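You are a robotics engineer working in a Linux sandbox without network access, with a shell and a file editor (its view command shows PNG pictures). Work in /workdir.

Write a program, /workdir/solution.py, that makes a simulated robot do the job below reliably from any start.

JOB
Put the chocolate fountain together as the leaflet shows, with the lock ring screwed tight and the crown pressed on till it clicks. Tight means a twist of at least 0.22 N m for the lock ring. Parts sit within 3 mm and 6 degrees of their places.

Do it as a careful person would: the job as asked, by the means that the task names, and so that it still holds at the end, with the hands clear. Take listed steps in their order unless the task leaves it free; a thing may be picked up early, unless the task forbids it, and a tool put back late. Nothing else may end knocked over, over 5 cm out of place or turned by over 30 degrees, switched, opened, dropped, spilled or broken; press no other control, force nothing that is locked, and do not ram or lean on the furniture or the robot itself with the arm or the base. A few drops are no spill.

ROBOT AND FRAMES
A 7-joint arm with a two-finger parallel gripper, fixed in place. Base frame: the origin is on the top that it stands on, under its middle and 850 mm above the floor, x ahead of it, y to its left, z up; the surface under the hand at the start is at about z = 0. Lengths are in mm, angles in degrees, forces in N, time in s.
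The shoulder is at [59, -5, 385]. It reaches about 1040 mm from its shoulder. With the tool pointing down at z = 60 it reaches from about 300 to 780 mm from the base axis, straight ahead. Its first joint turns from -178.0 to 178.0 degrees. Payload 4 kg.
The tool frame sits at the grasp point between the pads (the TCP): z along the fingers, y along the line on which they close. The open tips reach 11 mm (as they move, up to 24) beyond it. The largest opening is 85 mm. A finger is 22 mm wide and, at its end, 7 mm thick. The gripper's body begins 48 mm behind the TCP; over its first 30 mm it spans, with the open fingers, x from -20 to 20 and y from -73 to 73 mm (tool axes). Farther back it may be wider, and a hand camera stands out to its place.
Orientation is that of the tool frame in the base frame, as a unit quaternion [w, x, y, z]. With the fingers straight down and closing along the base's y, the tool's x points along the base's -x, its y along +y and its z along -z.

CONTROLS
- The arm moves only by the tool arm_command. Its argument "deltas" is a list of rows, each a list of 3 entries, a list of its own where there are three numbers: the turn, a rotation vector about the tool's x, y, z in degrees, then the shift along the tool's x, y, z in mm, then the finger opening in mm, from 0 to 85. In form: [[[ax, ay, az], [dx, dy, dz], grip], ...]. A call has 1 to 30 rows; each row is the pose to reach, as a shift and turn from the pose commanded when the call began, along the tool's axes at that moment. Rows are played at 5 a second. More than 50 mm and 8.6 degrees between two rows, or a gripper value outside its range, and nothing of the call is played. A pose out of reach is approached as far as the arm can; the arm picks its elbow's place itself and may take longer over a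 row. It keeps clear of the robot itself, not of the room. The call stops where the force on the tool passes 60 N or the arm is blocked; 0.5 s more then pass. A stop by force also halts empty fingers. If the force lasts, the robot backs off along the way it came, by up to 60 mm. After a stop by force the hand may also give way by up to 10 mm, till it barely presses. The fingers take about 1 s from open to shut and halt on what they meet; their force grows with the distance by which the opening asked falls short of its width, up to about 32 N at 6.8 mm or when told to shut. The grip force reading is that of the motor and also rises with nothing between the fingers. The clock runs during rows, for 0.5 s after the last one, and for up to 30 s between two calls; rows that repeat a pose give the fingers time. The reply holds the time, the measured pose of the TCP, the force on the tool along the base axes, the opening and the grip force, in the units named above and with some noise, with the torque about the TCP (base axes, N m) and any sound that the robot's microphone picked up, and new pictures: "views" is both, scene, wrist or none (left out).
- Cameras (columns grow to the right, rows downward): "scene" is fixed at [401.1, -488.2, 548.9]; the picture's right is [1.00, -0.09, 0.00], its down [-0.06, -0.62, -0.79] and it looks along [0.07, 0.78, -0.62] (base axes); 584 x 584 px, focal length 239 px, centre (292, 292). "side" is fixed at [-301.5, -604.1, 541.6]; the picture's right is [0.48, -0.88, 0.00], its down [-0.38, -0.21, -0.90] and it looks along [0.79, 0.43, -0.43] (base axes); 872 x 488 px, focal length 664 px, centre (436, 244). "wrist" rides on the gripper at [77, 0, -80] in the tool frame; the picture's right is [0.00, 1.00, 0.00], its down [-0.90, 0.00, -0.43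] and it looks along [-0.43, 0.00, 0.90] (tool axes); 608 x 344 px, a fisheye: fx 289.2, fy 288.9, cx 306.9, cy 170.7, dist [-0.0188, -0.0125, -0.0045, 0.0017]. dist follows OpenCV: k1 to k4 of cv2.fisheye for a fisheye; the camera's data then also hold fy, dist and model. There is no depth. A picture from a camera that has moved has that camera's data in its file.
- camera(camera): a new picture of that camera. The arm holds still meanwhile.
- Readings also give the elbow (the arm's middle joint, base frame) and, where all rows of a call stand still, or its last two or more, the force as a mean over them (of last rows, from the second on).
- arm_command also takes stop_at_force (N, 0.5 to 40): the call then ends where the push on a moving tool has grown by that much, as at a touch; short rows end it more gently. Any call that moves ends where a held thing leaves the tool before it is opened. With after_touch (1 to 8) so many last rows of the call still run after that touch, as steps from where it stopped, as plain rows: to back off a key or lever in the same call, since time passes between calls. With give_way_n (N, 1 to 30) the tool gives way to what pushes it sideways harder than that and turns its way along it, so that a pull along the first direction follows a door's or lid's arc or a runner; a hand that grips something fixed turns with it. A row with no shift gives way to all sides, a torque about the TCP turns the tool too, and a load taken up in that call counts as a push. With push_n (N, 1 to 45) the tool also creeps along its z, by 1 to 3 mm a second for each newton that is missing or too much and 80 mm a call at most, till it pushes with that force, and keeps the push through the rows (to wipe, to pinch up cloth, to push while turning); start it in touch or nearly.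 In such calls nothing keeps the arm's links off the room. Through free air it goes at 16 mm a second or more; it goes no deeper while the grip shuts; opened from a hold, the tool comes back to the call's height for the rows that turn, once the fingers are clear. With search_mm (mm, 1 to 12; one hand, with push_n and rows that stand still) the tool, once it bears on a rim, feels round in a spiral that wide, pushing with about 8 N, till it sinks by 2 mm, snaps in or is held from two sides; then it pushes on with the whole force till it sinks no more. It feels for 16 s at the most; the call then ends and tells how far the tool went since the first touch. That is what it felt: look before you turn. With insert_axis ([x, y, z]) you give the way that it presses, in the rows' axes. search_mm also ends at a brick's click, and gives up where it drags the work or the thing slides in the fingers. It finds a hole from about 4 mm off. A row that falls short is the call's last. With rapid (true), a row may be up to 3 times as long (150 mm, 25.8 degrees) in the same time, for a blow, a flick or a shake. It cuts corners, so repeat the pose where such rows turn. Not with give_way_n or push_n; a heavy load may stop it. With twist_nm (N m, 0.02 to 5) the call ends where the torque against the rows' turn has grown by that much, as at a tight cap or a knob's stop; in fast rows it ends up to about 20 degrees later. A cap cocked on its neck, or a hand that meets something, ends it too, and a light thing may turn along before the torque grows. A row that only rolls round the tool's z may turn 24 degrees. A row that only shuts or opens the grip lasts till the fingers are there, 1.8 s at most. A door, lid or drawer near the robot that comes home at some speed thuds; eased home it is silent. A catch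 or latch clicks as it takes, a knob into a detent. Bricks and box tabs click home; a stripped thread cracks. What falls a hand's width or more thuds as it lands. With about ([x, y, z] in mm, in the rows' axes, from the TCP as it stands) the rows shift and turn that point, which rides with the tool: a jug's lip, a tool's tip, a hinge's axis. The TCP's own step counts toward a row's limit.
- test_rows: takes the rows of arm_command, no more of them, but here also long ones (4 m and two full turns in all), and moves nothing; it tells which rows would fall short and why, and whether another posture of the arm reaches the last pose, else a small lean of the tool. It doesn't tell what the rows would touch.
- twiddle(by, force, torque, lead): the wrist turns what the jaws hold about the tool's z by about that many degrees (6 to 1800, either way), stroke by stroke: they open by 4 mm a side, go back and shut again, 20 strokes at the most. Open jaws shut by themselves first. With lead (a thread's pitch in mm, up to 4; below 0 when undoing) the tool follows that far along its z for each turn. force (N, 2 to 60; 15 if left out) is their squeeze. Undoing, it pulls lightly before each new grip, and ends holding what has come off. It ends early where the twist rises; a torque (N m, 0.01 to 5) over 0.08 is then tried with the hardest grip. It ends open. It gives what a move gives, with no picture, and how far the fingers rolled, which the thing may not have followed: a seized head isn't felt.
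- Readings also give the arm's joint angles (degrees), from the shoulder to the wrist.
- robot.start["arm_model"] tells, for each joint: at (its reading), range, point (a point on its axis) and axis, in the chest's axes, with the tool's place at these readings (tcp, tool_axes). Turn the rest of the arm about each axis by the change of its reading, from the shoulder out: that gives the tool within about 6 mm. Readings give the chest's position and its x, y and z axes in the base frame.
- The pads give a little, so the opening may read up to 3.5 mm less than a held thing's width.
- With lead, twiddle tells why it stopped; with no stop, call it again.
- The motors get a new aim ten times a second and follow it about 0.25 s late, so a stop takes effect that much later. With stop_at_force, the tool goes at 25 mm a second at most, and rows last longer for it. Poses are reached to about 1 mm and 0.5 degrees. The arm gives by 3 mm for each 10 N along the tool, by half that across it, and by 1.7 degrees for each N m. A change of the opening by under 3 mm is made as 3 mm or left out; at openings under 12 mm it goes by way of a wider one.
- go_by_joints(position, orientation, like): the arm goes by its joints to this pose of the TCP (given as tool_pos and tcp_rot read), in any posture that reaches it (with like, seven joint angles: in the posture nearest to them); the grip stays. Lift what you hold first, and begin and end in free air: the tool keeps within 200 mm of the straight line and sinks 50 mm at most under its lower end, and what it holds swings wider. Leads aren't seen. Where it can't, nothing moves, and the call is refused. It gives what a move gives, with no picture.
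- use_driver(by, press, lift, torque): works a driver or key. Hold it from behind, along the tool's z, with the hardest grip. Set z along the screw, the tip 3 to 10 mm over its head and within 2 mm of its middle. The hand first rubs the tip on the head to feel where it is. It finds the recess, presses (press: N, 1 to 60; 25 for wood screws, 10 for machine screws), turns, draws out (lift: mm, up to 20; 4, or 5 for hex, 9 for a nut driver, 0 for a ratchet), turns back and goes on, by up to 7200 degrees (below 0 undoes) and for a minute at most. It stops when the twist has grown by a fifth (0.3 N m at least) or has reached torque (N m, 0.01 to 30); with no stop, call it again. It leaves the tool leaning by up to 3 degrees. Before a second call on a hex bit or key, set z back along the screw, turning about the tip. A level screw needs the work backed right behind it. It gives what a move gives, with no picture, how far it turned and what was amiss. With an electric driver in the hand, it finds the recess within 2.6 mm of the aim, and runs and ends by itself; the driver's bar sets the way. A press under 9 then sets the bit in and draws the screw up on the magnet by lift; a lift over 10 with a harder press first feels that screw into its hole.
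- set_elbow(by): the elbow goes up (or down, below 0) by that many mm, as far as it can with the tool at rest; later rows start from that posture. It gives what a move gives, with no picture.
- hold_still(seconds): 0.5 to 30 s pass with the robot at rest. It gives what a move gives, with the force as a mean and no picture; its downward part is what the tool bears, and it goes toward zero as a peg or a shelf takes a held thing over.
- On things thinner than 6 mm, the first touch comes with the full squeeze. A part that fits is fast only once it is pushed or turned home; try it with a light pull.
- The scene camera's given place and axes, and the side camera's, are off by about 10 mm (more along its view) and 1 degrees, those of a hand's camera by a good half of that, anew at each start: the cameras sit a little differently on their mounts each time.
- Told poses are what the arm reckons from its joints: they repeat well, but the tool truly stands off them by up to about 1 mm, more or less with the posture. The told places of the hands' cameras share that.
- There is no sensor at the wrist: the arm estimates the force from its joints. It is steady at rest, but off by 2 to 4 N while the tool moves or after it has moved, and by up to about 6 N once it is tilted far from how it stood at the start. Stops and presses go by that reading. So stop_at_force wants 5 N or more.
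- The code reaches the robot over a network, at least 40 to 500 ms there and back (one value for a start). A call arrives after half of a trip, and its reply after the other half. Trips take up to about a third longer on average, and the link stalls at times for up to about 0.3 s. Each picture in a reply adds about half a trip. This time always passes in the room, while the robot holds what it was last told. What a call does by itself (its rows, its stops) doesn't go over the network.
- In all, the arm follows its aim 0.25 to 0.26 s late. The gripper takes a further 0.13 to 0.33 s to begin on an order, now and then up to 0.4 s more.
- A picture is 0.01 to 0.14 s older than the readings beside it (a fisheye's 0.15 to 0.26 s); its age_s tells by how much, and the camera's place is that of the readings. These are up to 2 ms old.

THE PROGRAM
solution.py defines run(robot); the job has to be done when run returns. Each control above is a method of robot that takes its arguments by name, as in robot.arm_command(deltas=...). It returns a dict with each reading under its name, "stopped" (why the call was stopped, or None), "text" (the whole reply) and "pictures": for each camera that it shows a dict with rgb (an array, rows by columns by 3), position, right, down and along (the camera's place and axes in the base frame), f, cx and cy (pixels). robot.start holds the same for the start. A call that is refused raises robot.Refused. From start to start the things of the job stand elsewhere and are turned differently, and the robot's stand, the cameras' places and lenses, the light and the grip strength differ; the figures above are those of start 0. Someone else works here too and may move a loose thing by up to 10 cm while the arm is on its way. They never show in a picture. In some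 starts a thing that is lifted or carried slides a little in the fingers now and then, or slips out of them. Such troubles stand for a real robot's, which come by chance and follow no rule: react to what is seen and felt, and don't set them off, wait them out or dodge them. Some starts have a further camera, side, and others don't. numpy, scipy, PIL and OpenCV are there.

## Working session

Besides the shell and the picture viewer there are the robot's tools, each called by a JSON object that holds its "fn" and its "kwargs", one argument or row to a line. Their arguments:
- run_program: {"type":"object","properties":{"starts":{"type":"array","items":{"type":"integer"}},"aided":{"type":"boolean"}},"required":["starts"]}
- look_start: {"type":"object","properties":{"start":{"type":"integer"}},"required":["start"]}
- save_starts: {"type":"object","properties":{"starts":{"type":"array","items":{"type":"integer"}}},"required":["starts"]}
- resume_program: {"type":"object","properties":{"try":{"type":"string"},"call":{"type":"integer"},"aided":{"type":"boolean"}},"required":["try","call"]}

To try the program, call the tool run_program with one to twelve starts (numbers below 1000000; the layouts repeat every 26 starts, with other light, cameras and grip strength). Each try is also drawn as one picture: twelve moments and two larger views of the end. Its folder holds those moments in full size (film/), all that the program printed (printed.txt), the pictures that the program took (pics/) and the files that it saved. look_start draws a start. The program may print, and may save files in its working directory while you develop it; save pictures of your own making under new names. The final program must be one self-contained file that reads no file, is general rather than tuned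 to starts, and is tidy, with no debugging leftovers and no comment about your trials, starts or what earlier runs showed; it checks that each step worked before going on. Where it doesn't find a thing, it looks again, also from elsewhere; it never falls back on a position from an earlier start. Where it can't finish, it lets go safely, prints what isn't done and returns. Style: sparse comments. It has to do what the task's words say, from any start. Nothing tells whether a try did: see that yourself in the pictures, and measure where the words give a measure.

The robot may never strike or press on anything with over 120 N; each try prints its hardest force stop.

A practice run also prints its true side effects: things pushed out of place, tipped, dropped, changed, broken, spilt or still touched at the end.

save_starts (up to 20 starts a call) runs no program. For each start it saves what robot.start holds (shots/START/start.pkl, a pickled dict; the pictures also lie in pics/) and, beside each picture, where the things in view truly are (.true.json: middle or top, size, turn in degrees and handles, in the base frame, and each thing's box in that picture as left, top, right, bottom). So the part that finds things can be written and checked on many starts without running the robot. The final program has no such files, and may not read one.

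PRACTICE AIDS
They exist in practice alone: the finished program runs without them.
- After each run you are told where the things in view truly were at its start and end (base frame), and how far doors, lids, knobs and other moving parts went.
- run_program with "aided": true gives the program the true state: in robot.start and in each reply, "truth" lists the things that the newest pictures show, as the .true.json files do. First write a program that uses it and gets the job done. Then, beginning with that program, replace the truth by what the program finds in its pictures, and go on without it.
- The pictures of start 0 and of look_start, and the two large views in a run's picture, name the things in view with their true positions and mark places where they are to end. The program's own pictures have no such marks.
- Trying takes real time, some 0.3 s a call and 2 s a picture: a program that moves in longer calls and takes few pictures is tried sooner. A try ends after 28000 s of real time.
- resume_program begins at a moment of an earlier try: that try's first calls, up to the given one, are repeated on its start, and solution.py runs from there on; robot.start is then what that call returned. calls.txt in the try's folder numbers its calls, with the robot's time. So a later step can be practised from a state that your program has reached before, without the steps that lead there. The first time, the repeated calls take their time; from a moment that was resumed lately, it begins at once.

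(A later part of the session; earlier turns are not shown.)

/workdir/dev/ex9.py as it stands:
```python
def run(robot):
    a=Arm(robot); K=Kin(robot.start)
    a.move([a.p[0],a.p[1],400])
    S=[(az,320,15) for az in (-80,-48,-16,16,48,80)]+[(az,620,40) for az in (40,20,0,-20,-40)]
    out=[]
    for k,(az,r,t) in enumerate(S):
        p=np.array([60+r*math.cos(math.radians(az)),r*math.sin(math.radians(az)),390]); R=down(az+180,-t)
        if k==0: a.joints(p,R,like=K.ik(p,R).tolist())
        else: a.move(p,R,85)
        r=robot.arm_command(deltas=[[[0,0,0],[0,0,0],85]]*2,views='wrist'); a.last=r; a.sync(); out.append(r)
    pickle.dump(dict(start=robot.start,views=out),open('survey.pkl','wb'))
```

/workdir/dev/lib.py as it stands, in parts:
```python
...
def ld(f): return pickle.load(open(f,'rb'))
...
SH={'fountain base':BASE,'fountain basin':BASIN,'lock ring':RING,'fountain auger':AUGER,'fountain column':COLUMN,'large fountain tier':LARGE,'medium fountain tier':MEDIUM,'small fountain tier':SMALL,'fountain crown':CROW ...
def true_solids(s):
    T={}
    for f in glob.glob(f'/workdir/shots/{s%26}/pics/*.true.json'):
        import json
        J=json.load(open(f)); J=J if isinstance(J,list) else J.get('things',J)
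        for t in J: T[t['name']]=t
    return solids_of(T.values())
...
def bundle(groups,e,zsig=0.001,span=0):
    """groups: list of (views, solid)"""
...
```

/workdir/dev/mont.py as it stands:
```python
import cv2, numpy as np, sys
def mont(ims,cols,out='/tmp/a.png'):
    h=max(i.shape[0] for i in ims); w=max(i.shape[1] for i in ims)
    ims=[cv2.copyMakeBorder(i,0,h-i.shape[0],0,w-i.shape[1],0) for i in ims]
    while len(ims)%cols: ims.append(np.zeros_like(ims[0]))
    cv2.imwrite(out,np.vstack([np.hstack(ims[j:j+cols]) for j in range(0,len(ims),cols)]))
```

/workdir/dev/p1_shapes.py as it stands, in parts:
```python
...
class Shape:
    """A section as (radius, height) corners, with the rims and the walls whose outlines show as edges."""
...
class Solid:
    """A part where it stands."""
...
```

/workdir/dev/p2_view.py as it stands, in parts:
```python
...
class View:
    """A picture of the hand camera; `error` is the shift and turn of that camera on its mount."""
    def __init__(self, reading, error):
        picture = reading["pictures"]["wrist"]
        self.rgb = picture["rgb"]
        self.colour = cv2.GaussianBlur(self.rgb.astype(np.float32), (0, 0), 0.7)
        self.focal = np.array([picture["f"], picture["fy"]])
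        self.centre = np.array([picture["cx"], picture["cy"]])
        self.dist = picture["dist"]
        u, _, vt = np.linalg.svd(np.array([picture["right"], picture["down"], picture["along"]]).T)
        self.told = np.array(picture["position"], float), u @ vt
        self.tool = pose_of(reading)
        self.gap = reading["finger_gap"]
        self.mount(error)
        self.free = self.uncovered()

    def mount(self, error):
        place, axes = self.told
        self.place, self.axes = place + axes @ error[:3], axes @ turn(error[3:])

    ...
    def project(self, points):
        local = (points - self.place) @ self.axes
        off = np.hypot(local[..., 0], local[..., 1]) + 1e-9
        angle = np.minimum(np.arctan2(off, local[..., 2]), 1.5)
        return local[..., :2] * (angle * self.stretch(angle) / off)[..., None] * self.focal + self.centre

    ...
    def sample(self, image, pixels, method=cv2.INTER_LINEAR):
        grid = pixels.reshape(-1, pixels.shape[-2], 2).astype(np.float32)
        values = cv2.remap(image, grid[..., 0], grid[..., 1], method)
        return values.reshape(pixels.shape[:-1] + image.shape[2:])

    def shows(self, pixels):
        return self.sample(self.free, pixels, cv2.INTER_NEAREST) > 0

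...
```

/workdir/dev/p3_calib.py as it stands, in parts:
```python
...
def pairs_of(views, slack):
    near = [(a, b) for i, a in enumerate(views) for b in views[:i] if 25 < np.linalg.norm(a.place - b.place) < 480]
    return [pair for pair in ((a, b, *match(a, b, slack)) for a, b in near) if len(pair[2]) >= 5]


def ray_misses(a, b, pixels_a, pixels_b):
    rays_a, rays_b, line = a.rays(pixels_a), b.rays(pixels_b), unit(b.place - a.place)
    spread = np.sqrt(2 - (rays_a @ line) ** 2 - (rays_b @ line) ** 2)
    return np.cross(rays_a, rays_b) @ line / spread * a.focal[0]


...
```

View /tmp/b.png

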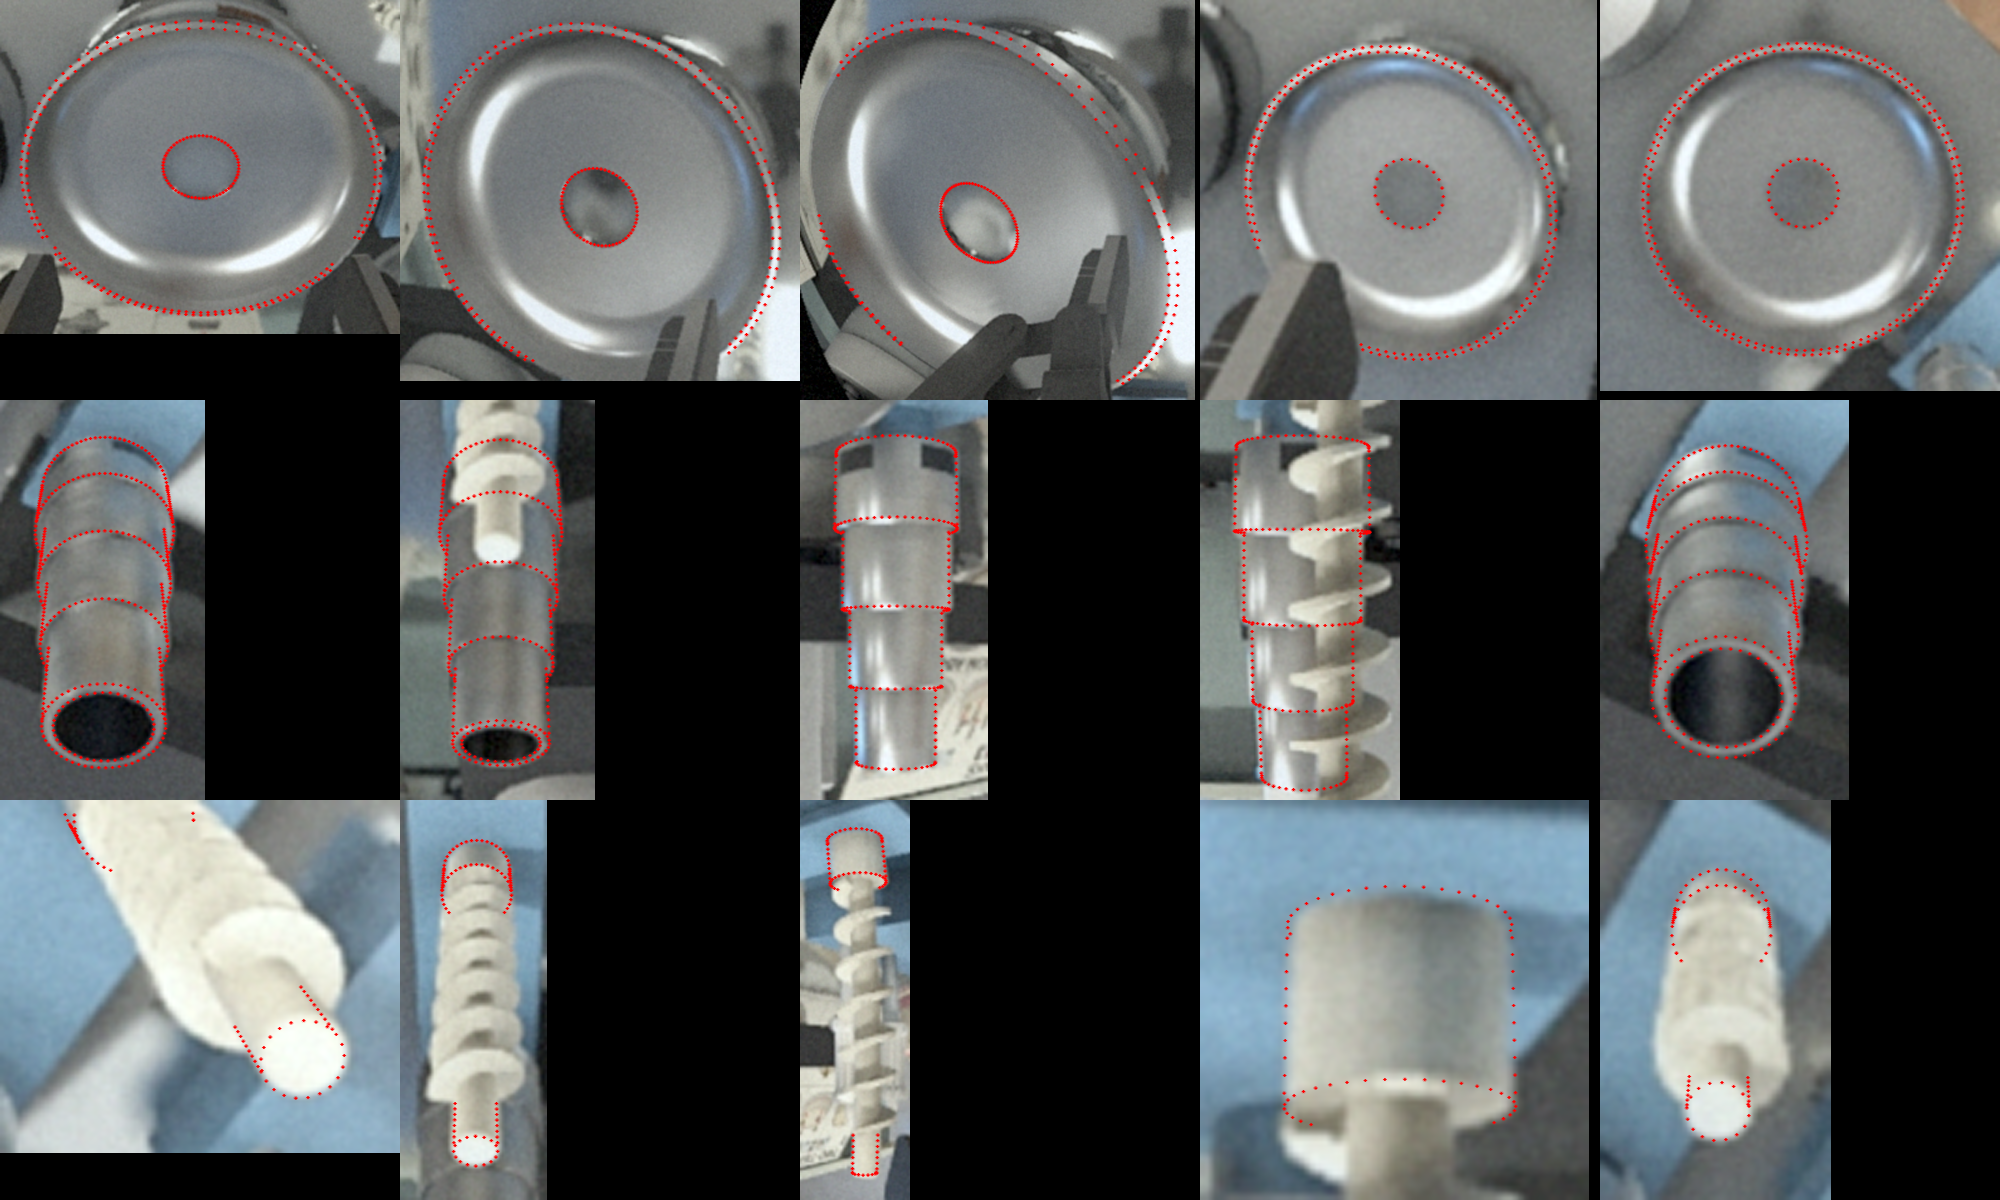

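```bash
cd /workdir; python3 - <<'E'
s=open('/workdir/dev/p1_shapes.py').read()
a=s.index('BASIN = '); b=s.index('RING = ')
s=s[:a]+'''BASIN = Shape("basin", [(21.3, 0), (80, 0), (86.5, 6), (91, 36), (88, 36), (83.5, 7), (78, 3), (21.3, 3)],
              [(91, 36), (88.1, 36), (21.4, 3)])
'''+s[b:]
a=s.index('AUGER = '); b=s.index('LARGE = ')
s=s[:a]+'''AUGER = Shape("auger", [(0, 0), (12, 0), (12, 122), (5.2, 122), (5.2, 140), (0, 140)],
              [(5.2, 140), (11.7, 0.5)], [(11.7, 0, 11.7, 20), (12.4, 22, 12.4, 120), (5.3, 123, 5.3, 140)])
COLUMN = Shape("column", [(13, 0), (16, 0), (16, 17), (25, 17), (25, 49.5), (22, 49.5), (22, 82.5), (19, 82.5),
                          (19, 113), (16, 113), (16, 144), (13, 144)],
               [(25, 17), (25, 49.5), (21.8, 82.6), (18.7, 113), (15.85, 144), (12.8, 144)],
               [(25, 17, 25, 49), (22, 50, 22, 82), (19, 83, 19, 113), (16, 113, 16, 144)])
'''+s[b:]
open('/workdir/dev/p1_shapes.py','w').write(s)
E
cat dev/base0.py dev/ex9.py > solution.py
```

```text
(no output)
```

{"fn": "run_program", "kwargs": {
  "starts": [1,3,4,5,6,7,8,9,10,11,12,14],
  "aided": true
}}

```text
start 1: the program ran to its end; ended at 43 s after 23 calls; force stops 0; side effects: none; picture: runs/019_start1/film.png
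truly, at the start (base frame, mm): fountain base middle [442.0, -225.0, 48.0], turned 4.0 degrees; fountain basin middle [240.0, -190.0, 18.0], turned 0.0 degrees; fountain auger middle [100.0, -263.0, 78.0], turned 0.0 degrees; fountain column middle [100.0, -173.0, 80.0], turned 0.0 degrees; large fountain tier middle [620.0, -220.0, 18.0], turned -2.0 degrees; medium fountain tier middle [784.0, -264.0, 17.0], turned 137.0 degrees; small fountain tier middle [677.0, -85.0, 16.0], turned -59.0 degrees; lock ring middle [419.0, -77.0, 7.0], turned 102.0 degrees; fountain crown middle [761.0, 30.0, 10.0], turned 12.0 degrees; cake pillar middle [27.0, -213.0, 70.0], turned 0.0 degrees; yellow sugar rose middle [6.0, -273.0, 30.0], turned 0.0 degrees; cake pillar middle [-25.0, -213.0, 70.0], turned 0.0 degrees; yellow sugar rose middle [-55.0, -273.0, 30.0], turned 0.0 degrees; star topper middle [-86.0, -212.0, 54.0], turned 0.0 degrees; pink sugar rose middle [-114.0, -273.0, 30.0], turned 0.0 degrees
truly, at the end (base frame, mm): fountain base middle [442.0, -225.0, 48.0], turned 4.0 degrees; fountain basin middle [240.0, -190.0, 18.0], turned 0.0 degrees; fountain auger middle [100.0, -263.0, 78.0], turned 0.0 degrees; fountain column middle [100.0, -173.0, 80.0], turned 0.0 degrees; large fountain tier middle [620.0, -220.0, 18.0], turned -2.0 degrees; medium fountain tier middle [784.0, -264.0, 17.0], turned 137.0 degrees; small fountain tier middle [677.0, -85.0, 16.0], turned -59.0 degrees; lock ring middle [419.0, -77.0, 7.0], turned 102.0 degrees; fountain crown middle [761.0, 30.0, 10.0], turned 12.0 degrees

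start 3: the program ran to its end; ended at 46 s after 23 calls; force stops 0; side effects: none; picture: runs/019_start3/film.png
truly, at the start (base frame, mm): fountain base middle [612.0, 160.0, 48.0], turned -178.0 degrees; fountain basin middle [799.0, 175.0, 18.0], turned -178.0 degrees; fountain auger middle [950.0, 213.0, 78.0], turned 180.0 degrees; fountain column middle [667.0, -14.0, 72.0], turned 140.0 degrees; large fountain tier middle [444.0, 202.0, 18.0], turned -105.0 degrees; medium fountain tier middle [299.0, 199.0, 17.0], turned 179.0 degrees; small fountain tier middle [423.0, -15.0, 15.0], turned -1.0 degrees; lock ring middle [547.0, 19.0, 7.0], turned 115.0 degrees; fountain crown middle [311.0, 83.0, 12.0], turned 57.0 degrees
truly, at the end (base frame, mm): fountain base middle [612.0, 160.0, 48.0], turned -178.0 degrees; fountain basin middle [799.0, 175.0, 18.0], turned -178.0 degrees; fountain auger middle [950.0, 213.0, 78.0], turned 180.0 degrees; fountain column middle [667.0, -14.0, 72.0], turned 140.0 degrees; large fountain tier middle [444.0, 202.0, 18.0], turned -105.0 degrees; medium fountain tier middle [299.0, 199.0, 17.0], turned 179.0 degrees; small fountain tier middle [423.0, -15.0, 15.0], turned -1.0 degrees; lock ring middle [547.0, 19.0, 7.0], turned 115.0 degrees; fountain crown middle [311.0, 83.0, 12.0], turned 57.0 degrees; fountain leaflet middle [608.0, -169.0, 133.0], turned -180.0 degrees

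start 4: the program ran to its end; ended at 45 s after 23 calls; force stops 0; side effects: none; picture: runs/019_start4/film.png
truly, at the start (base frame, mm): fountain base middle [433.0, -206.0, 48.0], turned 2.0 degrees; fountain basin middle [238.0, -144.0, 18.0], turned -1.0 degrees; fountain auger middle [100.0, -263.0, 78.0], turned 0.0 degrees; fountain column middle [100.0, -173.0, 80.0], turned 0.0 degrees; large fountain tier middle [605.0, -232.0, 18.0], turned 172.0 degrees; medium fountain tier middle [755.0, -228.0, 17.0], turned -2.0 degrees; small fountain tier middle [609.0, -65.0, 15.0], turned 95.0 degrees; lock ring middle [407.0, -50.0, 7.0], turned -25.0 degrees; fountain crown middle [762.0, -119.0, 12.0], turned -109.0 degrees; fountain leaflet middle [364.0, 132.0, 133.0], turned 0.0 degrees
truly, at the end (base frame, mm): fountain base middle [433.0, -206.0, 48.0], turned 2.0 degrees; fountain basin middle [238.0, -144.0, 18.0], turned -1.0 degrees; fountain auger middle [100.0, -263.0, 78.0], turned 0.0 degrees; fountain column middle [100.0, -173.0, 80.0], turned 0.0 degrees; large fountain tier middle [605.0, -232.0, 18.0], turned 172.0 degrees; medium fountain tier middle [755.0, -228.0, 17.0], turned -2.0 degrees; small fountain tier middle [609.0, -65.0, 15.0], turned 95.0 degrees; lock ring middle [407.0, -50.0, 7.0], turned -25.0 degrees; fountain crown middle [762.0, -119.0, 12.0], turned -109.0 degrees

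start 5: the program ran to its end; ended at 48 s after 23 calls; force stops 0; side effects: none; picture: runs/019_start5/film.png
truly, at the start (base frame, mm): fountain base middle [395.0, -207.0, 48.0], turned 0.0 degrees; fountain basin middle [201.0, -176.0, 18.0], turned 9.0 degrees; fountain auger middle [50.0, -263.0, 78.0], turned 0.0 degrees; fountain column middle [50.0, -173.0, 80.0], turned 0.0 degrees; large fountain tier middle [562.0, -233.0, 18.0], turned 0.0 degrees; medium fountain tier middle [769.0, -238.0, 17.0], turned 135.0 degrees; small fountain tier middle [643.0, -130.0, 16.0], turned 0.0 degrees; lock ring middle [628.0, -34.0, 7.0], turned 46.0 degrees; fountain crown middle [437.0, -77.0, 10.0], turned 168.0 degrees; yellow sugar rose middle [-44.0, -273.0, 30.0], turned 0.0 degrees; cake pillar middle [-23.0, -213.0, 70.0], turned 0.0 degrees
truly, at the end (base frame, mm): fountain base middle [395.0, -207.0, 48.0], turned 0.0 degrees; fountain basin middle [201.0, -176.0, 18.0], turned 9.0 degrees; fountain auger middle [50.0, -263.0, 78.0], turned 0.0 degrees; fountain column middle [50.0, -173.0, 80.0], turned 0.0 degrees; large fountain tier middle [562.0, -233.0, 18.0], turned 0.0 degrees; medium fountain tier middle [769.0, -238.0, 17.0], turned 135.0 degrees; small fountain tier middle [643.0, -130.0, 16.0], turned 0.0 degrees; lock ring middle [628.0, -34.0, 7.0], turned 46.0 degrees; fountain crown middle [437.0, -77.0, 10.0], turned 168.0 degrees

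start 6: the program ran to its end; ended at 44 s after 23 calls; force stops 0; side effects: none; picture: runs/019_start6/film.png
truly, at the start (base frame, mm): fountain base middle [437.0, -204.0, 48.0], turned -4.0 degrees; fountain basin middle [238.0, -180.0, 18.0], turned 3.0 degrees; fountain auger middle [100.0, -263.0, 78.0], turned 0.0 degrees; fountain column middle [100.0, -173.0, 80.0], turned 0.0 degrees; large fountain tier middle [630.0, -223.0, 18.0], turned -2.0 degrees; medium fountain tier middle [779.0, -189.0, 17.0], turned 176.0 degrees; small fountain tier middle [607.0, -77.0, 16.0], turned -119.0 degrees; lock ring middle [468.0, -57.0, 7.0], turned 40.0 degrees; fountain crown middle [687.0, 28.0, 10.0], turned -89.0 degrees; fountain leaflet middle [410.0, 110.0, 133.0], turned 2.0 degrees
truly, at the end (base frame, mm): fountain base middle [437.0, -204.0, 48.0], turned -4.0 degrees; fountain basin middle [238.0, -180.0, 18.0], turned 3.0 degrees; fountain auger middle [100.0, -263.0, 78.0], turned 0.0 degrees; fountain column middle [100.0, -173.0, 80.0], turned 0.0 degrees; large fountain tier middle [630.0, -223.0, 18.0], turned -2.0 degrees; medium fountain tier middle [779.0, -189.0, 17.0], turned 176.0 degrees; small fountain tier middle [607.0, -77.0, 16.0], turned -119.0 degrees; lock ring middle [468.0, -57.0, 7.0], turned 40.0 degrees; fountain crown middle [687.0, 28.0, 10.0], turned -89.0 degrees

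start 7: the program ran to its end; ended at 52 s after 23 calls; force stops 0; side effects: none; picture: runs/019_start7/film.png
truly, at the start (base frame, mm): fountain base middle [437.0, -222.0, 48.0], turned 5.0 degrees; fountain basin middle [240.0, -206.0, 18.0], turned -1.0 degrees; fountain auger middle [100.0, -263.0, 78.0], turned 0.0 degrees; fountain column middle [305.0, -40.0, 72.0], turned -1.0 degrees; large fountain tier middle [627.0, -218.0, 18.0], turned 18.0 degrees; medium fountain tier middle [781.0, -173.0, 17.0], turned 80.0 degrees; small fountain tier middle [778.0, -19.0, 14.0], turned 85.0 degrees; lock ring middle [399.0, -57.0, 7.0], turned -86.0 degrees; fountain crown middle [688.0, 6.0, 10.0], turned 10.0 degrees
truly, at the end (base frame, mm): fountain base middle [437.0, -222.0, 48.0], turned 5.0 degrees; fountain basin middle [240.0, -206.0, 18.0], turned -1.0 degrees; fountain auger middle [100.0, -263.0, 78.0], turned 0.0 degrees; fountain column middle [305.0, -40.0, 72.0], turned -1.0 degrees; large fountain tier middle [627.0, -218.0, 18.0], turned 18.0 degrees; medium fountain tier middle [781.0, -173.0, 17.0], turned 80.0 degrees; small fountain tier middle [778.0, -19.0, 14.0], turned 85.0 degrees; lock ring middle [399.0, -57.0, 7.0], turned -86.0 degrees; fountain crown middle [688.0, 6.0, 10.0], turned 10.0 degrees

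start 8: the program ran to its end; ended at 45 s after 23 calls; force stops 0; side effects: none; picture: runs/019_start8/film.png
truly, at the start (base frame, mm): fountain base middle [440.0, -234.0, 48.0], turned 6.0 degrees; fountain basin middle [241.0, -195.0, 18.0], turned -2.0 degrees; fountain auger middle [100.0, -263.0, 78.0], turned 0.0 degrees; fountain column middle [100.0, -173.0, 80.0], turned 0.0 degrees; large fountain tier middle [614.0, -241.0, 18.0], turned -2.0 degrees; medium fountain tier middle [798.0, -210.0, 17.0], turned -110.0 degrees; small fountain tier middle [655.0, -109.0, 16.0], turned -62.0 degrees; lock ring middle [392.0, -62.0, 7.0], turned 7.0 degrees; fountain crown middle [764.0, -85.0, 12.0], turned -50.0 degrees; fountain leaflet middle [351.0, 117.0, 133.0], turned 1.0 degrees
truly, at the end (base frame, mm): fountain base middle [440.0, -234.0, 48.0], turned 6.0 degrees; fountain basin middle [241.0, -195.0, 18.0], turned -2.0 degrees; fountain auger middle [100.0, -263.0, 78.0], turned 0.0 degrees; fountain column middle [100.0, -173.0, 80.0], turned 0.0 degrees; large fountain tier middle [614.0, -241.0, 18.0], turned -2.0 degrees; medium fountain tier middle [798.0, -210.0, 17.0], turned -110.0 degrees; small fountain tier middle [655.0, -109.0, 16.0], turned -62.0 degrees; lock ring middle [392.0, -62.0, 7.0], turned 7.0 degrees; fountain crown middle [764.0, -85.0, 12.0], turned -50.0 degrees

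start 9: the program ran to its end; ended at 46 s after 23 calls; force stops 0; side effects: none; picture: runs/019_start9/film.png
truly, at the start (base frame, mm): fountain base middle [441.0, -176.0, 48.0], turned -173.0 degrees; fountain basin middle [234.0, -214.0, 18.0], turned 0.0 degrees; fountain auger middle [100.0, -263.0, 78.0], turned 0.0 degrees; fountain column middle [100.0, -173.0, 80.0], turned 0.0 degrees; large fountain tier middle [612.0, -233.0, 18.0], turned 0.0 degrees; medium fountain tier middle [742.0, -238.0, 17.0], turned 1.0 degrees; small fountain tier middle [751.0, -14.0, 14.0], turned 129.0 degrees; lock ring middle [583.0, -122.0, 9.0], turned 93.0 degrees; fountain crown middle [765.0, -123.0, 12.0], turned -129.0 degrees; fountain leaflet middle [386.0, 71.0, 133.0], turned -1.0 degrees; cake pillar middle [27.0, -213.0, 70.0], turned 0.0 degrees
truly, at the end (base frame, mm): fountain base middle [441.0, -176.0, 48.0], turned -173.0 degrees; fountain basin middle [234.0, -214.0, 18.0], turned 0.0 degrees; fountain auger middle [100.0, -263.0, 78.0], turned 0.0 degrees; fountain column middle [100.0, -173.0, 80.0], turned 0.0 degrees; large fountain tier middle [612.0, -233.0, 18.0], turned 0.0 degrees; medium fountain tier middle [742.0, -238.0, 17.0], turned 1.0 degrees; small fountain tier middle [751.0, -14.0, 14.0], turned 129.0 degrees; lock ring middle [583.0, -122.0, 9.0], turned 93.0 degrees; fountain crown middle [765.0, -123.0, 12.0], turned -129.0 degrees

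start 10: the program ran to its end; ended at 51 s after 23 calls; force stops 0; side effects: none; picture: runs/019_start10/film.png
truly, at the start (base frame, mm): fountain base middle [436.0, -235.0, 48.0], turned -175.0 degrees; fountain basin middle [248.0, -203.0, 18.0], turned 0.0 degrees; fountain auger middle [100.0, -263.0, 78.0], turned 0.0 degrees; fountain column middle [100.0, -173.0, 80.0], turned 0.0 degrees; large fountain tier middle [615.0, -210.0, 18.0], turned -2.0 degrees; medium fountain tier middle [779.0, -204.0, 17.0], turned -63.0 degrees; small fountain tier middle [777.0, -37.0, 15.0], turned 93.0 degrees; lock ring middle [670.0, 34.0, 7.0], turned 70.0 degrees; fountain crown middle [403.0, -76.0, 10.0], turned -131.0 degrees; fountain leaflet middle [393.0, 121.0, 133.0], turned 0.0 degrees
truly, at the end (base frame, mm): fountain base middle [436.0, -235.0, 48.0], turned -175.0 degrees; fountain basin middle [248.0, -203.0, 18.0], turned 0.0 degrees; fountain auger middle [100.0, -263.0, 78.0], turned 0.0 degrees; fountain column middle [100.0, -173.0, 80.0], turned 0.0 degrees; large fountain tier middle [615.0, -210.0, 18.0], turned -2.0 degrees; medium fountain tier middle [779.0, -204.0, 17.0], turned -63.0 degrees; small fountain tier middle [777.0, -37.0, 15.0], turned 93.0 degrees; lock ring middle [670.0, 34.0, 7.0], turned 70.0 degrees; fountain crown middle [403.0, -76.0, 10.0], turned -131.0 degrees

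start 11: the program ran to its end; ended at 46 s after 23 calls; force stops 0; side effects: none; picture: runs/019_start11/film.png
truly, at the start (base frame, mm): fountain base middle [436.0, -202.0, 48.0], turned -5.0 degrees; fountain basin middle [243.0, -214.0, 18.0], turned 2.0 degrees; fountain auger middle [100.0, -263.0, 78.0], turned 0.0 degrees; fountain column middle [100.0, -173.0, 80.0], turned 0.0 degrees; large fountain tier middle [612.0, -233.0, 18.0], turned 0.0 degrees; medium fountain tier middle [743.0, -236.0, 17.0], turned 4.0 degrees; small fountain tier middle [689.0, -127.0, 16.0], turned -4.0 degrees; lock ring middle [686.0, 14.0, 7.0], turned 155.0 degrees; fountain crown middle [386.0, -59.0, 10.0], turned 124.0 degrees
truly, at the end (base frame, mm): fountain base middle [436.0, -202.0, 48.0], turned -5.0 degrees; fountain basin middle [243.0, -214.0, 18.0], turned 2.0 degrees; fountain auger middle [100.0, -263.0, 78.0], turned 0.0 degrees; fountain column middle [100.0, -173.0, 80.0], turned 0.0 degrees; large fountain tier middle [612.0, -233.0, 18.0], turned 0.0 degrees; medium fountain tier middle [743.0, -236.0, 17.0], turned 4.0 degrees; small fountain tier middle [689.0, -127.0, 16.0], turned -4.0 degrees; lock ring middle [686.0, 14.0, 7.0], turned 155.0 degrees; fountain crown middle [386.0, -59.0, 10.0], turned 124.0 degrees

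start 12: the program ran to its end; ended at 42 s after 23 calls; force stops 0; side effects: none; picture: runs/019_start12/film.png
truly, at the start (base frame, mm): fountain base middle [604.0, 83.0, 48.0], turned -179.0 degrees; fountain basin middle [808.0, -40.0, 18.0], turned 178.0 degrees; fountain auger middle [950.0, 113.0, 78.0], turned 180.0 degrees; fountain column middle [629.0, -74.0, 72.0], turned 96.0 degrees; large fountain tier middle [433.0, 73.0, 18.0], turned 176.0 degrees; medium fountain tier middle [288.0, 113.0, 17.0], turned -82.0 degrees; small fountain tier middle [399.0, -207.0, 14.0], turned -155.0 degrees; lock ring middle [493.0, -58.0, 9.0], turned -176.0 degrees; fountain crown middle [286.0, -125.0, 10.0], turned 136.0 degrees
truly, at the end (base frame, mm): fountain base middle [604.0, 83.0, 48.0], turned -179.0 degrees; fountain basin middle [808.0, -40.0, 18.0], turned 178.0 degrees; fountain auger middle [950.0, 113.0, 78.0], turned 180.0 degrees; fountain column middle [629.0, -74.0, 72.0], turned 96.0 degrees; large fountain tier middle [433.0, 73.0, 18.0], turned 176.0 degrees; medium fountain tier middle [288.0, 113.0, 17.0], turned -82.0 degrees; small fountain tier middle [399.0, -207.0, 14.0], turned -155.0 degrees; lock ring middle [493.0, -58.0, 9.0], turned -176.0 degrees; fountain crown middle [286.0, -125.0, 10.0], turned 136.0 degrees; fountain leaflet middle [733.0, -263.0, 133.0], turned -179.0 degrees

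start 14: the program ran to its end; ended at 49 s after 23 calls; force stops 0; side effects: none; picture: runs/019_start14/film.png
truly, at the start (base frame, mm): fountain base middle [440.0, -210.0, 48.0], turned -5.0 degrees; fountain basin middle [240.0, -219.0, 18.0], turned -4.0 degrees; fountain auger middle [100.0, -263.0, 78.0], turned 0.0 degrees; fountain column middle [100.0, -173.0, 80.0], turned 0.0 degrees; large fountain tier middle [600.0, -219.0, 18.0], turned 0.0 degrees; medium fountain tier middle [800.0, -265.0, 17.0], turned 111.0 degrees; small fountain tier middle [752.0, -129.0, 16.0], turned 81.0 degrees; lock ring middle [566.0, -69.0, 9.0], turned -91.0 degrees; fountain crown middle [771.0, -36.0, 10.0], turned 119.0 degrees; fountain leaflet middle [421.0, 102.0, 133.0], turned 8.0 degrees
truly, at the end (base frame, mm): fountain base middle [440.0, -210.0, 48.0], turned -5.0 degrees; fountain basin middle [240.0, -219.0, 18.0], turned -4.0 degrees; fountain auger middle [100.0, -263.0, 78.0], turned 0.0 degrees; fountain column middle [100.0, -173.0, 80.0], turned 0.0 degrees; large fountain tier middle [600.0, -219.0, 18.0], turned 0.0 degrees; medium fountain tier middle [800.0, -265.0, 17.0], turned 111.0 degrees; small fountain tier middle [752.0, -129.0, 16.0], turned 81.0 degrees; lock ring middle [566.0, -69.0, 9.0], turned -91.0 degrees; fountain crown middle [771.0, -36.0, 10.0], turned 119.0 degrees
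```

```bash
cd /workdir; cat > dev/p5_find.py <<'E'


# ---------------------------------------------------------------- finding parts

class Finder:
    """Looks over a stretch of the table for level circles that the views agree on."""
    CELL = 1.5

    def __init__(self, views, low, high):
        self.views, self.fields = views, {}
        self.low = np.array(low, float)
        self.size = (np.ceil((high - self.low) / self.CELL / 8) * 8).astype(int)

    def field(self, height):
        """Edge directions on a level plane, as complex numbers at twice their angle, averaged over the views."""
        if height not in self.fields:
            xs, ys = (self.low[k] + (np.arange(self.size[k] // 8) * 8 + 3.5) * self.CELL for k in (0, 1))
            plane = np.stack(np.broadcast_arrays(xs[None], ys[:, None], float(height)), -1)
            total, weights = 0.0, 0.6
            for view in self.views:
                pixels = cv2.resize(view.project(plane).astype(np.float32), tuple(self.size))
                weight = cv2.resize(((plane - view.place) ** 2).sum(-1).astype(np.float32), tuple(self.size))
                weight = np.minimum(2.5e5 / weight, 1.5) ** 2 * view.shows(pixels)
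                flat = view.sample(view.shade, pixels)
                slope = cv2.Scharr(flat, -1, 1, 0) + 1j * cv2.Scharr(flat, -1, 0, 1)
                total = total + weight * slope ** 2 / (np.abs(slope) ** 2 + 0.6)
                weights = weights + weight
            self.fields[height] = total / weights
        return self.fields[height]

    def circles(self, radius, height):
        span = int(radius / self.CELL) + 3
        spoke = np.arange(-span, span + 1)[None] + 1j * np.arange(-span, span + 1)[:, None]
        band = np.exp(-((np.abs(spoke) - radius / self.CELL) / 0.8) ** 2)
        ring = (band / band.sum() * np.exp(2j * np.angle(spoke))).astype(np.complex64)
        field = self.field(2 * round(height / 2))
        return cv2.filter2D(field.real, -1, ring.real) + cv2.filter2D(field.imag, -1, ring.imag)

    def guesses(self, shape, count):
        found = []
        for foot in shape.stands_at:
            score = np.mean([self.circles(r, foot + z) for r, z in shape.marks], 0)
            rows, columns = np.nonzero(score == cv2.dilate(score, np.ones((13, 13))))
            for k in np.argsort(-score[rows, columns])[:count]:
                place = self.low + np.array([columns[k], rows[k]]) * self.CELL
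                found.append((score[rows[k], columns[k]], Solid(shape, [*place, foot])))
        return sorted(found, key=lambda guess: -guess[0])
E
python3 - <<'E'
s=open('/workdir/dev/p2_view.py').read()
s=s.replace("        self.focal = np","        self.shade = np.log(self.colour.mean(-1) + 30)\n        self.focal = np")
open('/workdir/dev/p2_view.py','w').write(s)
E
cat >> dev/lib.py <<'E'
def survey_of(s): return ld(glob.glob(f'/workdir/runs/01[79]_start{s}/survey.pkl')[0])
STARTS=[0,1,2,3,4,5,6,7,8,9,10,11,12,13,14]
E
cat > /tmp/t.py <<'E'
exec(open('/workdir/dev/lib.py').read())
for sh in SH.values(): sh.stands_at=(1,); sh.marks=[r for r in sh.rims]
BASE.marks=BASE.rims[1:]; BASE.stands_at=(0,)
for t in (LARGE,MEDIUM,SMALL): t.marks=t.rims[[0,1,2,4]]
COLUMN.stands_at=(0,8); COLUMN.marks=[(15.85,144),(12.8,144),(12.8,144),(25,17),(22,82)]
AUGER.stands_at=(8,); AUGER.marks=[(5.2,140),(5.2,140),(12,120),(12,82),(12,0)]
cal={}
for s in STARTS:
    S=survey_of(s); V=[View(r,np.zeros(6)) for r in S['views']]; T=true_solids(s); t=time.time()
    F=Finder(V,(-120,-480),(1100,480)); row=[]
    for sh in SH.values():
        g=F.guesses(sh,8); d=[np.linalg.norm((c.foot-T[sh].foot)[:2]) for _,c in g]
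        hit=[k for k in range(len(g)) if d[k]<14]; other=[g[k][0] for k in range(len(g)) if d[k]>=14]
        row.append(f'{sh.name[:4]} '+(f'{hit[0]} {g[hit[0]][0]*100:2.0f}/{other[0]*100:2.0f} {d[hit[0]]:2.0f}' if hit else '-- miss --'))
    print(f'{s:2}',' | '.join(row),round(time.time()-t))
E
python3 /tmp/t.py
```

```text
 0 base 0 58/27  3 | basi 0 49/17  4 | lock 0 40/37  4 | auge 0 37/27  4 | colu 0 45/29  3 | larg 0 55/32  4 | medi 0 46/44  4 | smal 1 36/38  7 | crow 2 37/40  4 4
 1 base 0 54/29  8 | basi 0 48/19  9 | lock 0 36/30  9 | auge 0 38/24 10 | colu 0 35/29 10 | larg 0 50/33 10 | medi 0 46/40 10 | smal 0 43/37  8 | crow 3 33/37  9 4
 2 base 0 35/23  4 | basi 0 34/21  6 | lock 0 61/38  8 | auge -- miss -- | colu 6 21/23  5 | larg 0 51/37  7 | medi 0 46/45  7 | smal 0 43/36  8 | crow 3 38/44  6 5
 3 base 0 55/25  6 | basi 0 52/19  7 | lock 0 46/38  6 | auge 1 24/27  8 | colu 0 42/29  6 | larg 0 52/37  6 | medi 0 57/42  6 | smal 0 45/40  6 | crow 0 42/39  7 4
 4 base 0 39/26  5 | basi 0 38/17 10 | lock 3 25/29  9 | auge 0 34/27  8 | colu 0 33/24  9 | larg 0 36/29  9 | medi 0 36/29  8 | smal 1 29/30 10 | crow 2 28/32 10 4
 5 base 0 70/26  4 | basi 0 48/18  5 | lock 0 40/40  4 | auge 0 34/21  5 | colu 0 44/25  4 | larg 0 63/37  5 | medi 0 53/47  5 | smal 0 58/38  6 | crow 0 53/40  5 4
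 6 base 0 62/32  7 | basi 0 53/18  7 | lock 0 36/30 11 | auge 0 41/28  6 | colu 0 44/33  4 | larg 0 51/34  7 | medi 0 47/36  8 | smal 0 44/36  7 | crow 0 41/37  5 3
 7 base 0 63/34  5 | basi 0 58/17  5 | lock 0 38/31  5 | auge 0 44/35  4 | colu 0 46/39  4 | larg 0 58/38  4 | medi 0 53/40  6 | smal 0 44/40  4 | crow 0 46/39  4 3
 8 base 0 63/28  6 | basi 0 53/19  5 | lock 0 35/29  6 | auge 0 44/26  4 | colu 0 45/30  4 | larg 0 54/34  5 | medi 0 49/43  6 | smal 0 52/36  5 | crow 0 39/36  6 3
 9 base 0 64/23  8 | basi 0 50/23  8 | lock 0 60/39  7 | auge 0 35/25  7 | colu 0 44/28  5 | larg 0 52/36  8 | medi 0 54/42  8 | smal 1 41/45  7 | crow 3 39/47  9 4
10 base 0 67/28  4 | basi 0 58/19  6 | lock 0 37/33  4 | auge 0 40/25  5 | colu 0 49/29  5 | larg 0 64/38  4 | medi 0 59/43  5 | smal 0 48/41  4 | crow 0 52/40  4 3
11 base 0 67/28  2 | basi 0 57/21  1 | lock 0 39/33  2 | auge 0 39/32  2 | colu 0 39/34  2 | larg 0 56/38  0 | medi 0 55/40  1 | smal 0 54/40  1 | crow 0 51/36  1 3
12 base 0 52/27  6 | basi 0 43/19  7 | lock 0 56/33  5 | auge 0 28/19  4 | colu 0 42/27  5 | larg 0 50/45  4 | medi 0 51/48  6 | smal 3 36/47  5 | crow 1 45/53  6 3
13 base 0 52/22  8 | basi 0 38/21  9 | lock 0 43/34  9 | auge 0 26/21  8 | colu 0 44/34 10 | larg 0 49/39  7 | medi 0 52/38  7 | smal 0 53/38  8 | crow 2 38/46  8 4
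14 base 0 66/27  4 | basi 0 58/18  2 | lock 0 45/31  5 | auge 0 43/27  2 | colu 0 46/32  2 | larg 0 51/35  2 | medi 0 47/37  3 | smal 0 46/35  2 | crow 1 40/42  3 4
```

```bash
cd /workdir; cat > /tmp/t.py <<'E'
exec(open('/workdir/dev/lib.py').read())
def cal2(views,sig):
    error=np.zeros(6); expected=np.array([sig,sig,sig,1,1,1.0])
    for slack, scale in ((14, 1.5), (4, 0.5)):
        pairs = pairs_of(views, slack)
        def misses(guess):
            for view in views: view.mount(guess)
            return np.concatenate([ray_misses(*pair) for pair in pairs] + [0.35 * guess / expected])
        error = least_squares(misses, error, loss="cauchy", f_scale=scale, x_scale=expected).x; misses(error)
    return error
out={}
for s in STARTS:
    S=survey_of(s); V=[View(r,np.zeros(6)) for r in S['views']]; T=true_solids(s); t=time.time()
    e=cal2(V,0.5)
    G=[]
    for sh in (BASE,BASIN,LARGE,MEDIUM,SMALL,CROWN,RING):
        W=sorted(V,key=lambda v:np.linalg.norm(v.place-T[sh].foot))[:6]
        fs=[fit([v],T[sh],span=14,rise=.01) for v in W]; W=[v for v,f in zip(W,fs) if f.support>0.45 and f.count>40]
        if len(W)>1: G.append((W,fit(W,T[sh],span=14,rise=.01).solid))
    e2,So,sup=bundle(G,e,0.7)
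    e3,So,sup=bundle([(g[0],s_) for g,s_ in zip(G,So)],e2,0.7)
    d=np.array([q.foot-T[q.shape].foot for q in So]); out[s]=e3
    print(f'{s:2}',e,e2,e3,round(sup,2),len(G),d.mean(0),abs(d).max(0),round(time.time()-t))
pickle.dump(out,open('/tmp/cal.pkl','wb'))
E
python3 /tmp/t.py
```

```text
 0 [ 0.5   0.74 -5.42 -0.48  0.3  -0.25] [ 0.86  0.22 -3.18 -0.39  0.28 -0.22] [ 0.81  0.5  -3.23 -0.34  0.29 -0.22] 0.65 7 [-0.68  1.14  0.05] [1.04 1.84 0.86] 3
 1 [ 0.51 -6.27 -0.12  0.21  0.28 -0.15] [ 1.27 -6.42  0.18  0.25  0.17 -0.17] [ 1.41 -6.27  0.12  0.27  0.15 -0.17] 0.58 7 [-0.7  -0.21 -0.02] [1.07 0.61 0.71] 2
 2 [ -5.45  -0.02 -14.29   0.06  -0.26  -0.44] [ -4.44  -1.56 -12.8   -0.01  -0.3   -0.37] [ -4.11  -1.88 -12.92  -0.04  -0.32  -0.35] 0.65 7 [0.59 0.82 0.03] [0.96 1.34 0.22] 3
 3 [-4.01  0.06 -0.27  0.01 -0.2   0.01] [-3.49 -0.24  1.16  0.13 -0.29 -0.04] [-3.52 -0.18  1.05  0.15 -0.29 -0.04] 0.64 7 [-0.18 -0.51  0.07] [0.57 0.87 0.25] 3
 4 [ 2.57  6.01 -0.05  0.39  0.74 -0.87] [ 3.76  6.67  0.02  0.49  0.58 -0.91] [ 3.79  6.79  0.    0.5   0.58 -0.91] 0.7 7 [ 0.21 -0.02  0.05] [0.61 0.44 0.53] 3
 5 [ 1.29  0.33  0.   -0.59  0.26  0.32] [ 2.37  0.27  1.08 -0.45  0.14  0.3 ] [ 2.51  0.43  1.02 -0.42  0.13  0.3 ] 0.66 7 [-0.22  0.11  0.03] [0.58 0.72 0.66] 3
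 6 [2.68 3.33 0.29 0.26 0.48 0.72] [2.7  3.24 5.53 0.49 0.45 0.72] [2.5  3.78 5.5  0.59 0.47 0.71] 0.66 5 [-0.16  1.21  0.01] [1.08 1.5  0.99] 2
 7 [-0.07  7.17  0.13 -0.09 -0.2   0.29] [ 0.64  5.92  4.73  0.06 -0.29  0.31] [ 0.66  6.13  4.66  0.11 -0.29  0.31] 0.68 6 [-0.81  0.7   0.05] [1.53 1.1  0.82] 2
 8 [-0.93  8.55  0.12 -0.09 -0.08  0.21] [-0.44  8.26  5.44  0.2  -0.11  0.19] [-0.35  8.56  5.17  0.29 -0.12  0.2 ] 0.61 7 [-0.48  1.51  0.02] [1.34 2.54 0.8 ] 3
 9 [ 1.58  1.28 -0.03  0.23  0.71  0.68] [ 1.98  0.77 -2.73  0.17  0.61  0.6 ] [ 1.91  0.73 -2.74  0.17  0.61  0.59] 0.6 7 [ 0.44  0.1  -0.07] [0.71 1.28 0.47] 2
10 [3.54 1.86 0.1  0.05 0.16 0.28] [4.81 2.61 1.07 0.18 0.03 0.31] [4.98 2.97 1.15 0.22 0.01 0.32] 0.69 7 [ 0.4  -1.19 -0.06] [0.93 1.7  0.43] 3
11 [ 2.4   0.19  0.04 -0.25 -0.1   0.17] [ 2.59 -0.93  3.51 -0.08 -0.18  0.13] [ 2.24 -0.84  3.28  0.   -0.16  0.13] 0.63 7 [-0.48 -0.11 -0.  ] [1.83 0.67 1.32] 2
12 [-2.05  0.19  3.06  0.49  0.68  0.46] [-1.77 -0.78  6.36  0.57  0.59  0.4 ] [-1.77 -0.78  6.26  0.59  0.59  0.39] 0.68 7 [ 0.41 -0.7   0.02] [0.57 1.08 0.3 ] 3
13 [ -5.82  10.27 -10.79  -0.27   0.03   0.11] [-5.47  6.17  1.   -0.04 -0.02  0.09] [-4.84  5.8   0.65 -0.   -0.06  0.12] 0.66 7 [ 0.33 -0.2   0.11] [0.72 0.7  0.39] 3
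14 [ 0.39  0.65 12.75  0.2   0.26  0.02] [ 0.81  2.76  6.53  0.25  0.17 -0.04] [ 0.91  2.98  6.62  0.25  0.16 -0.04] 0.68 7 [ 0.25  0.41 -0.08] [0.9  0.79 0.38] 3
```

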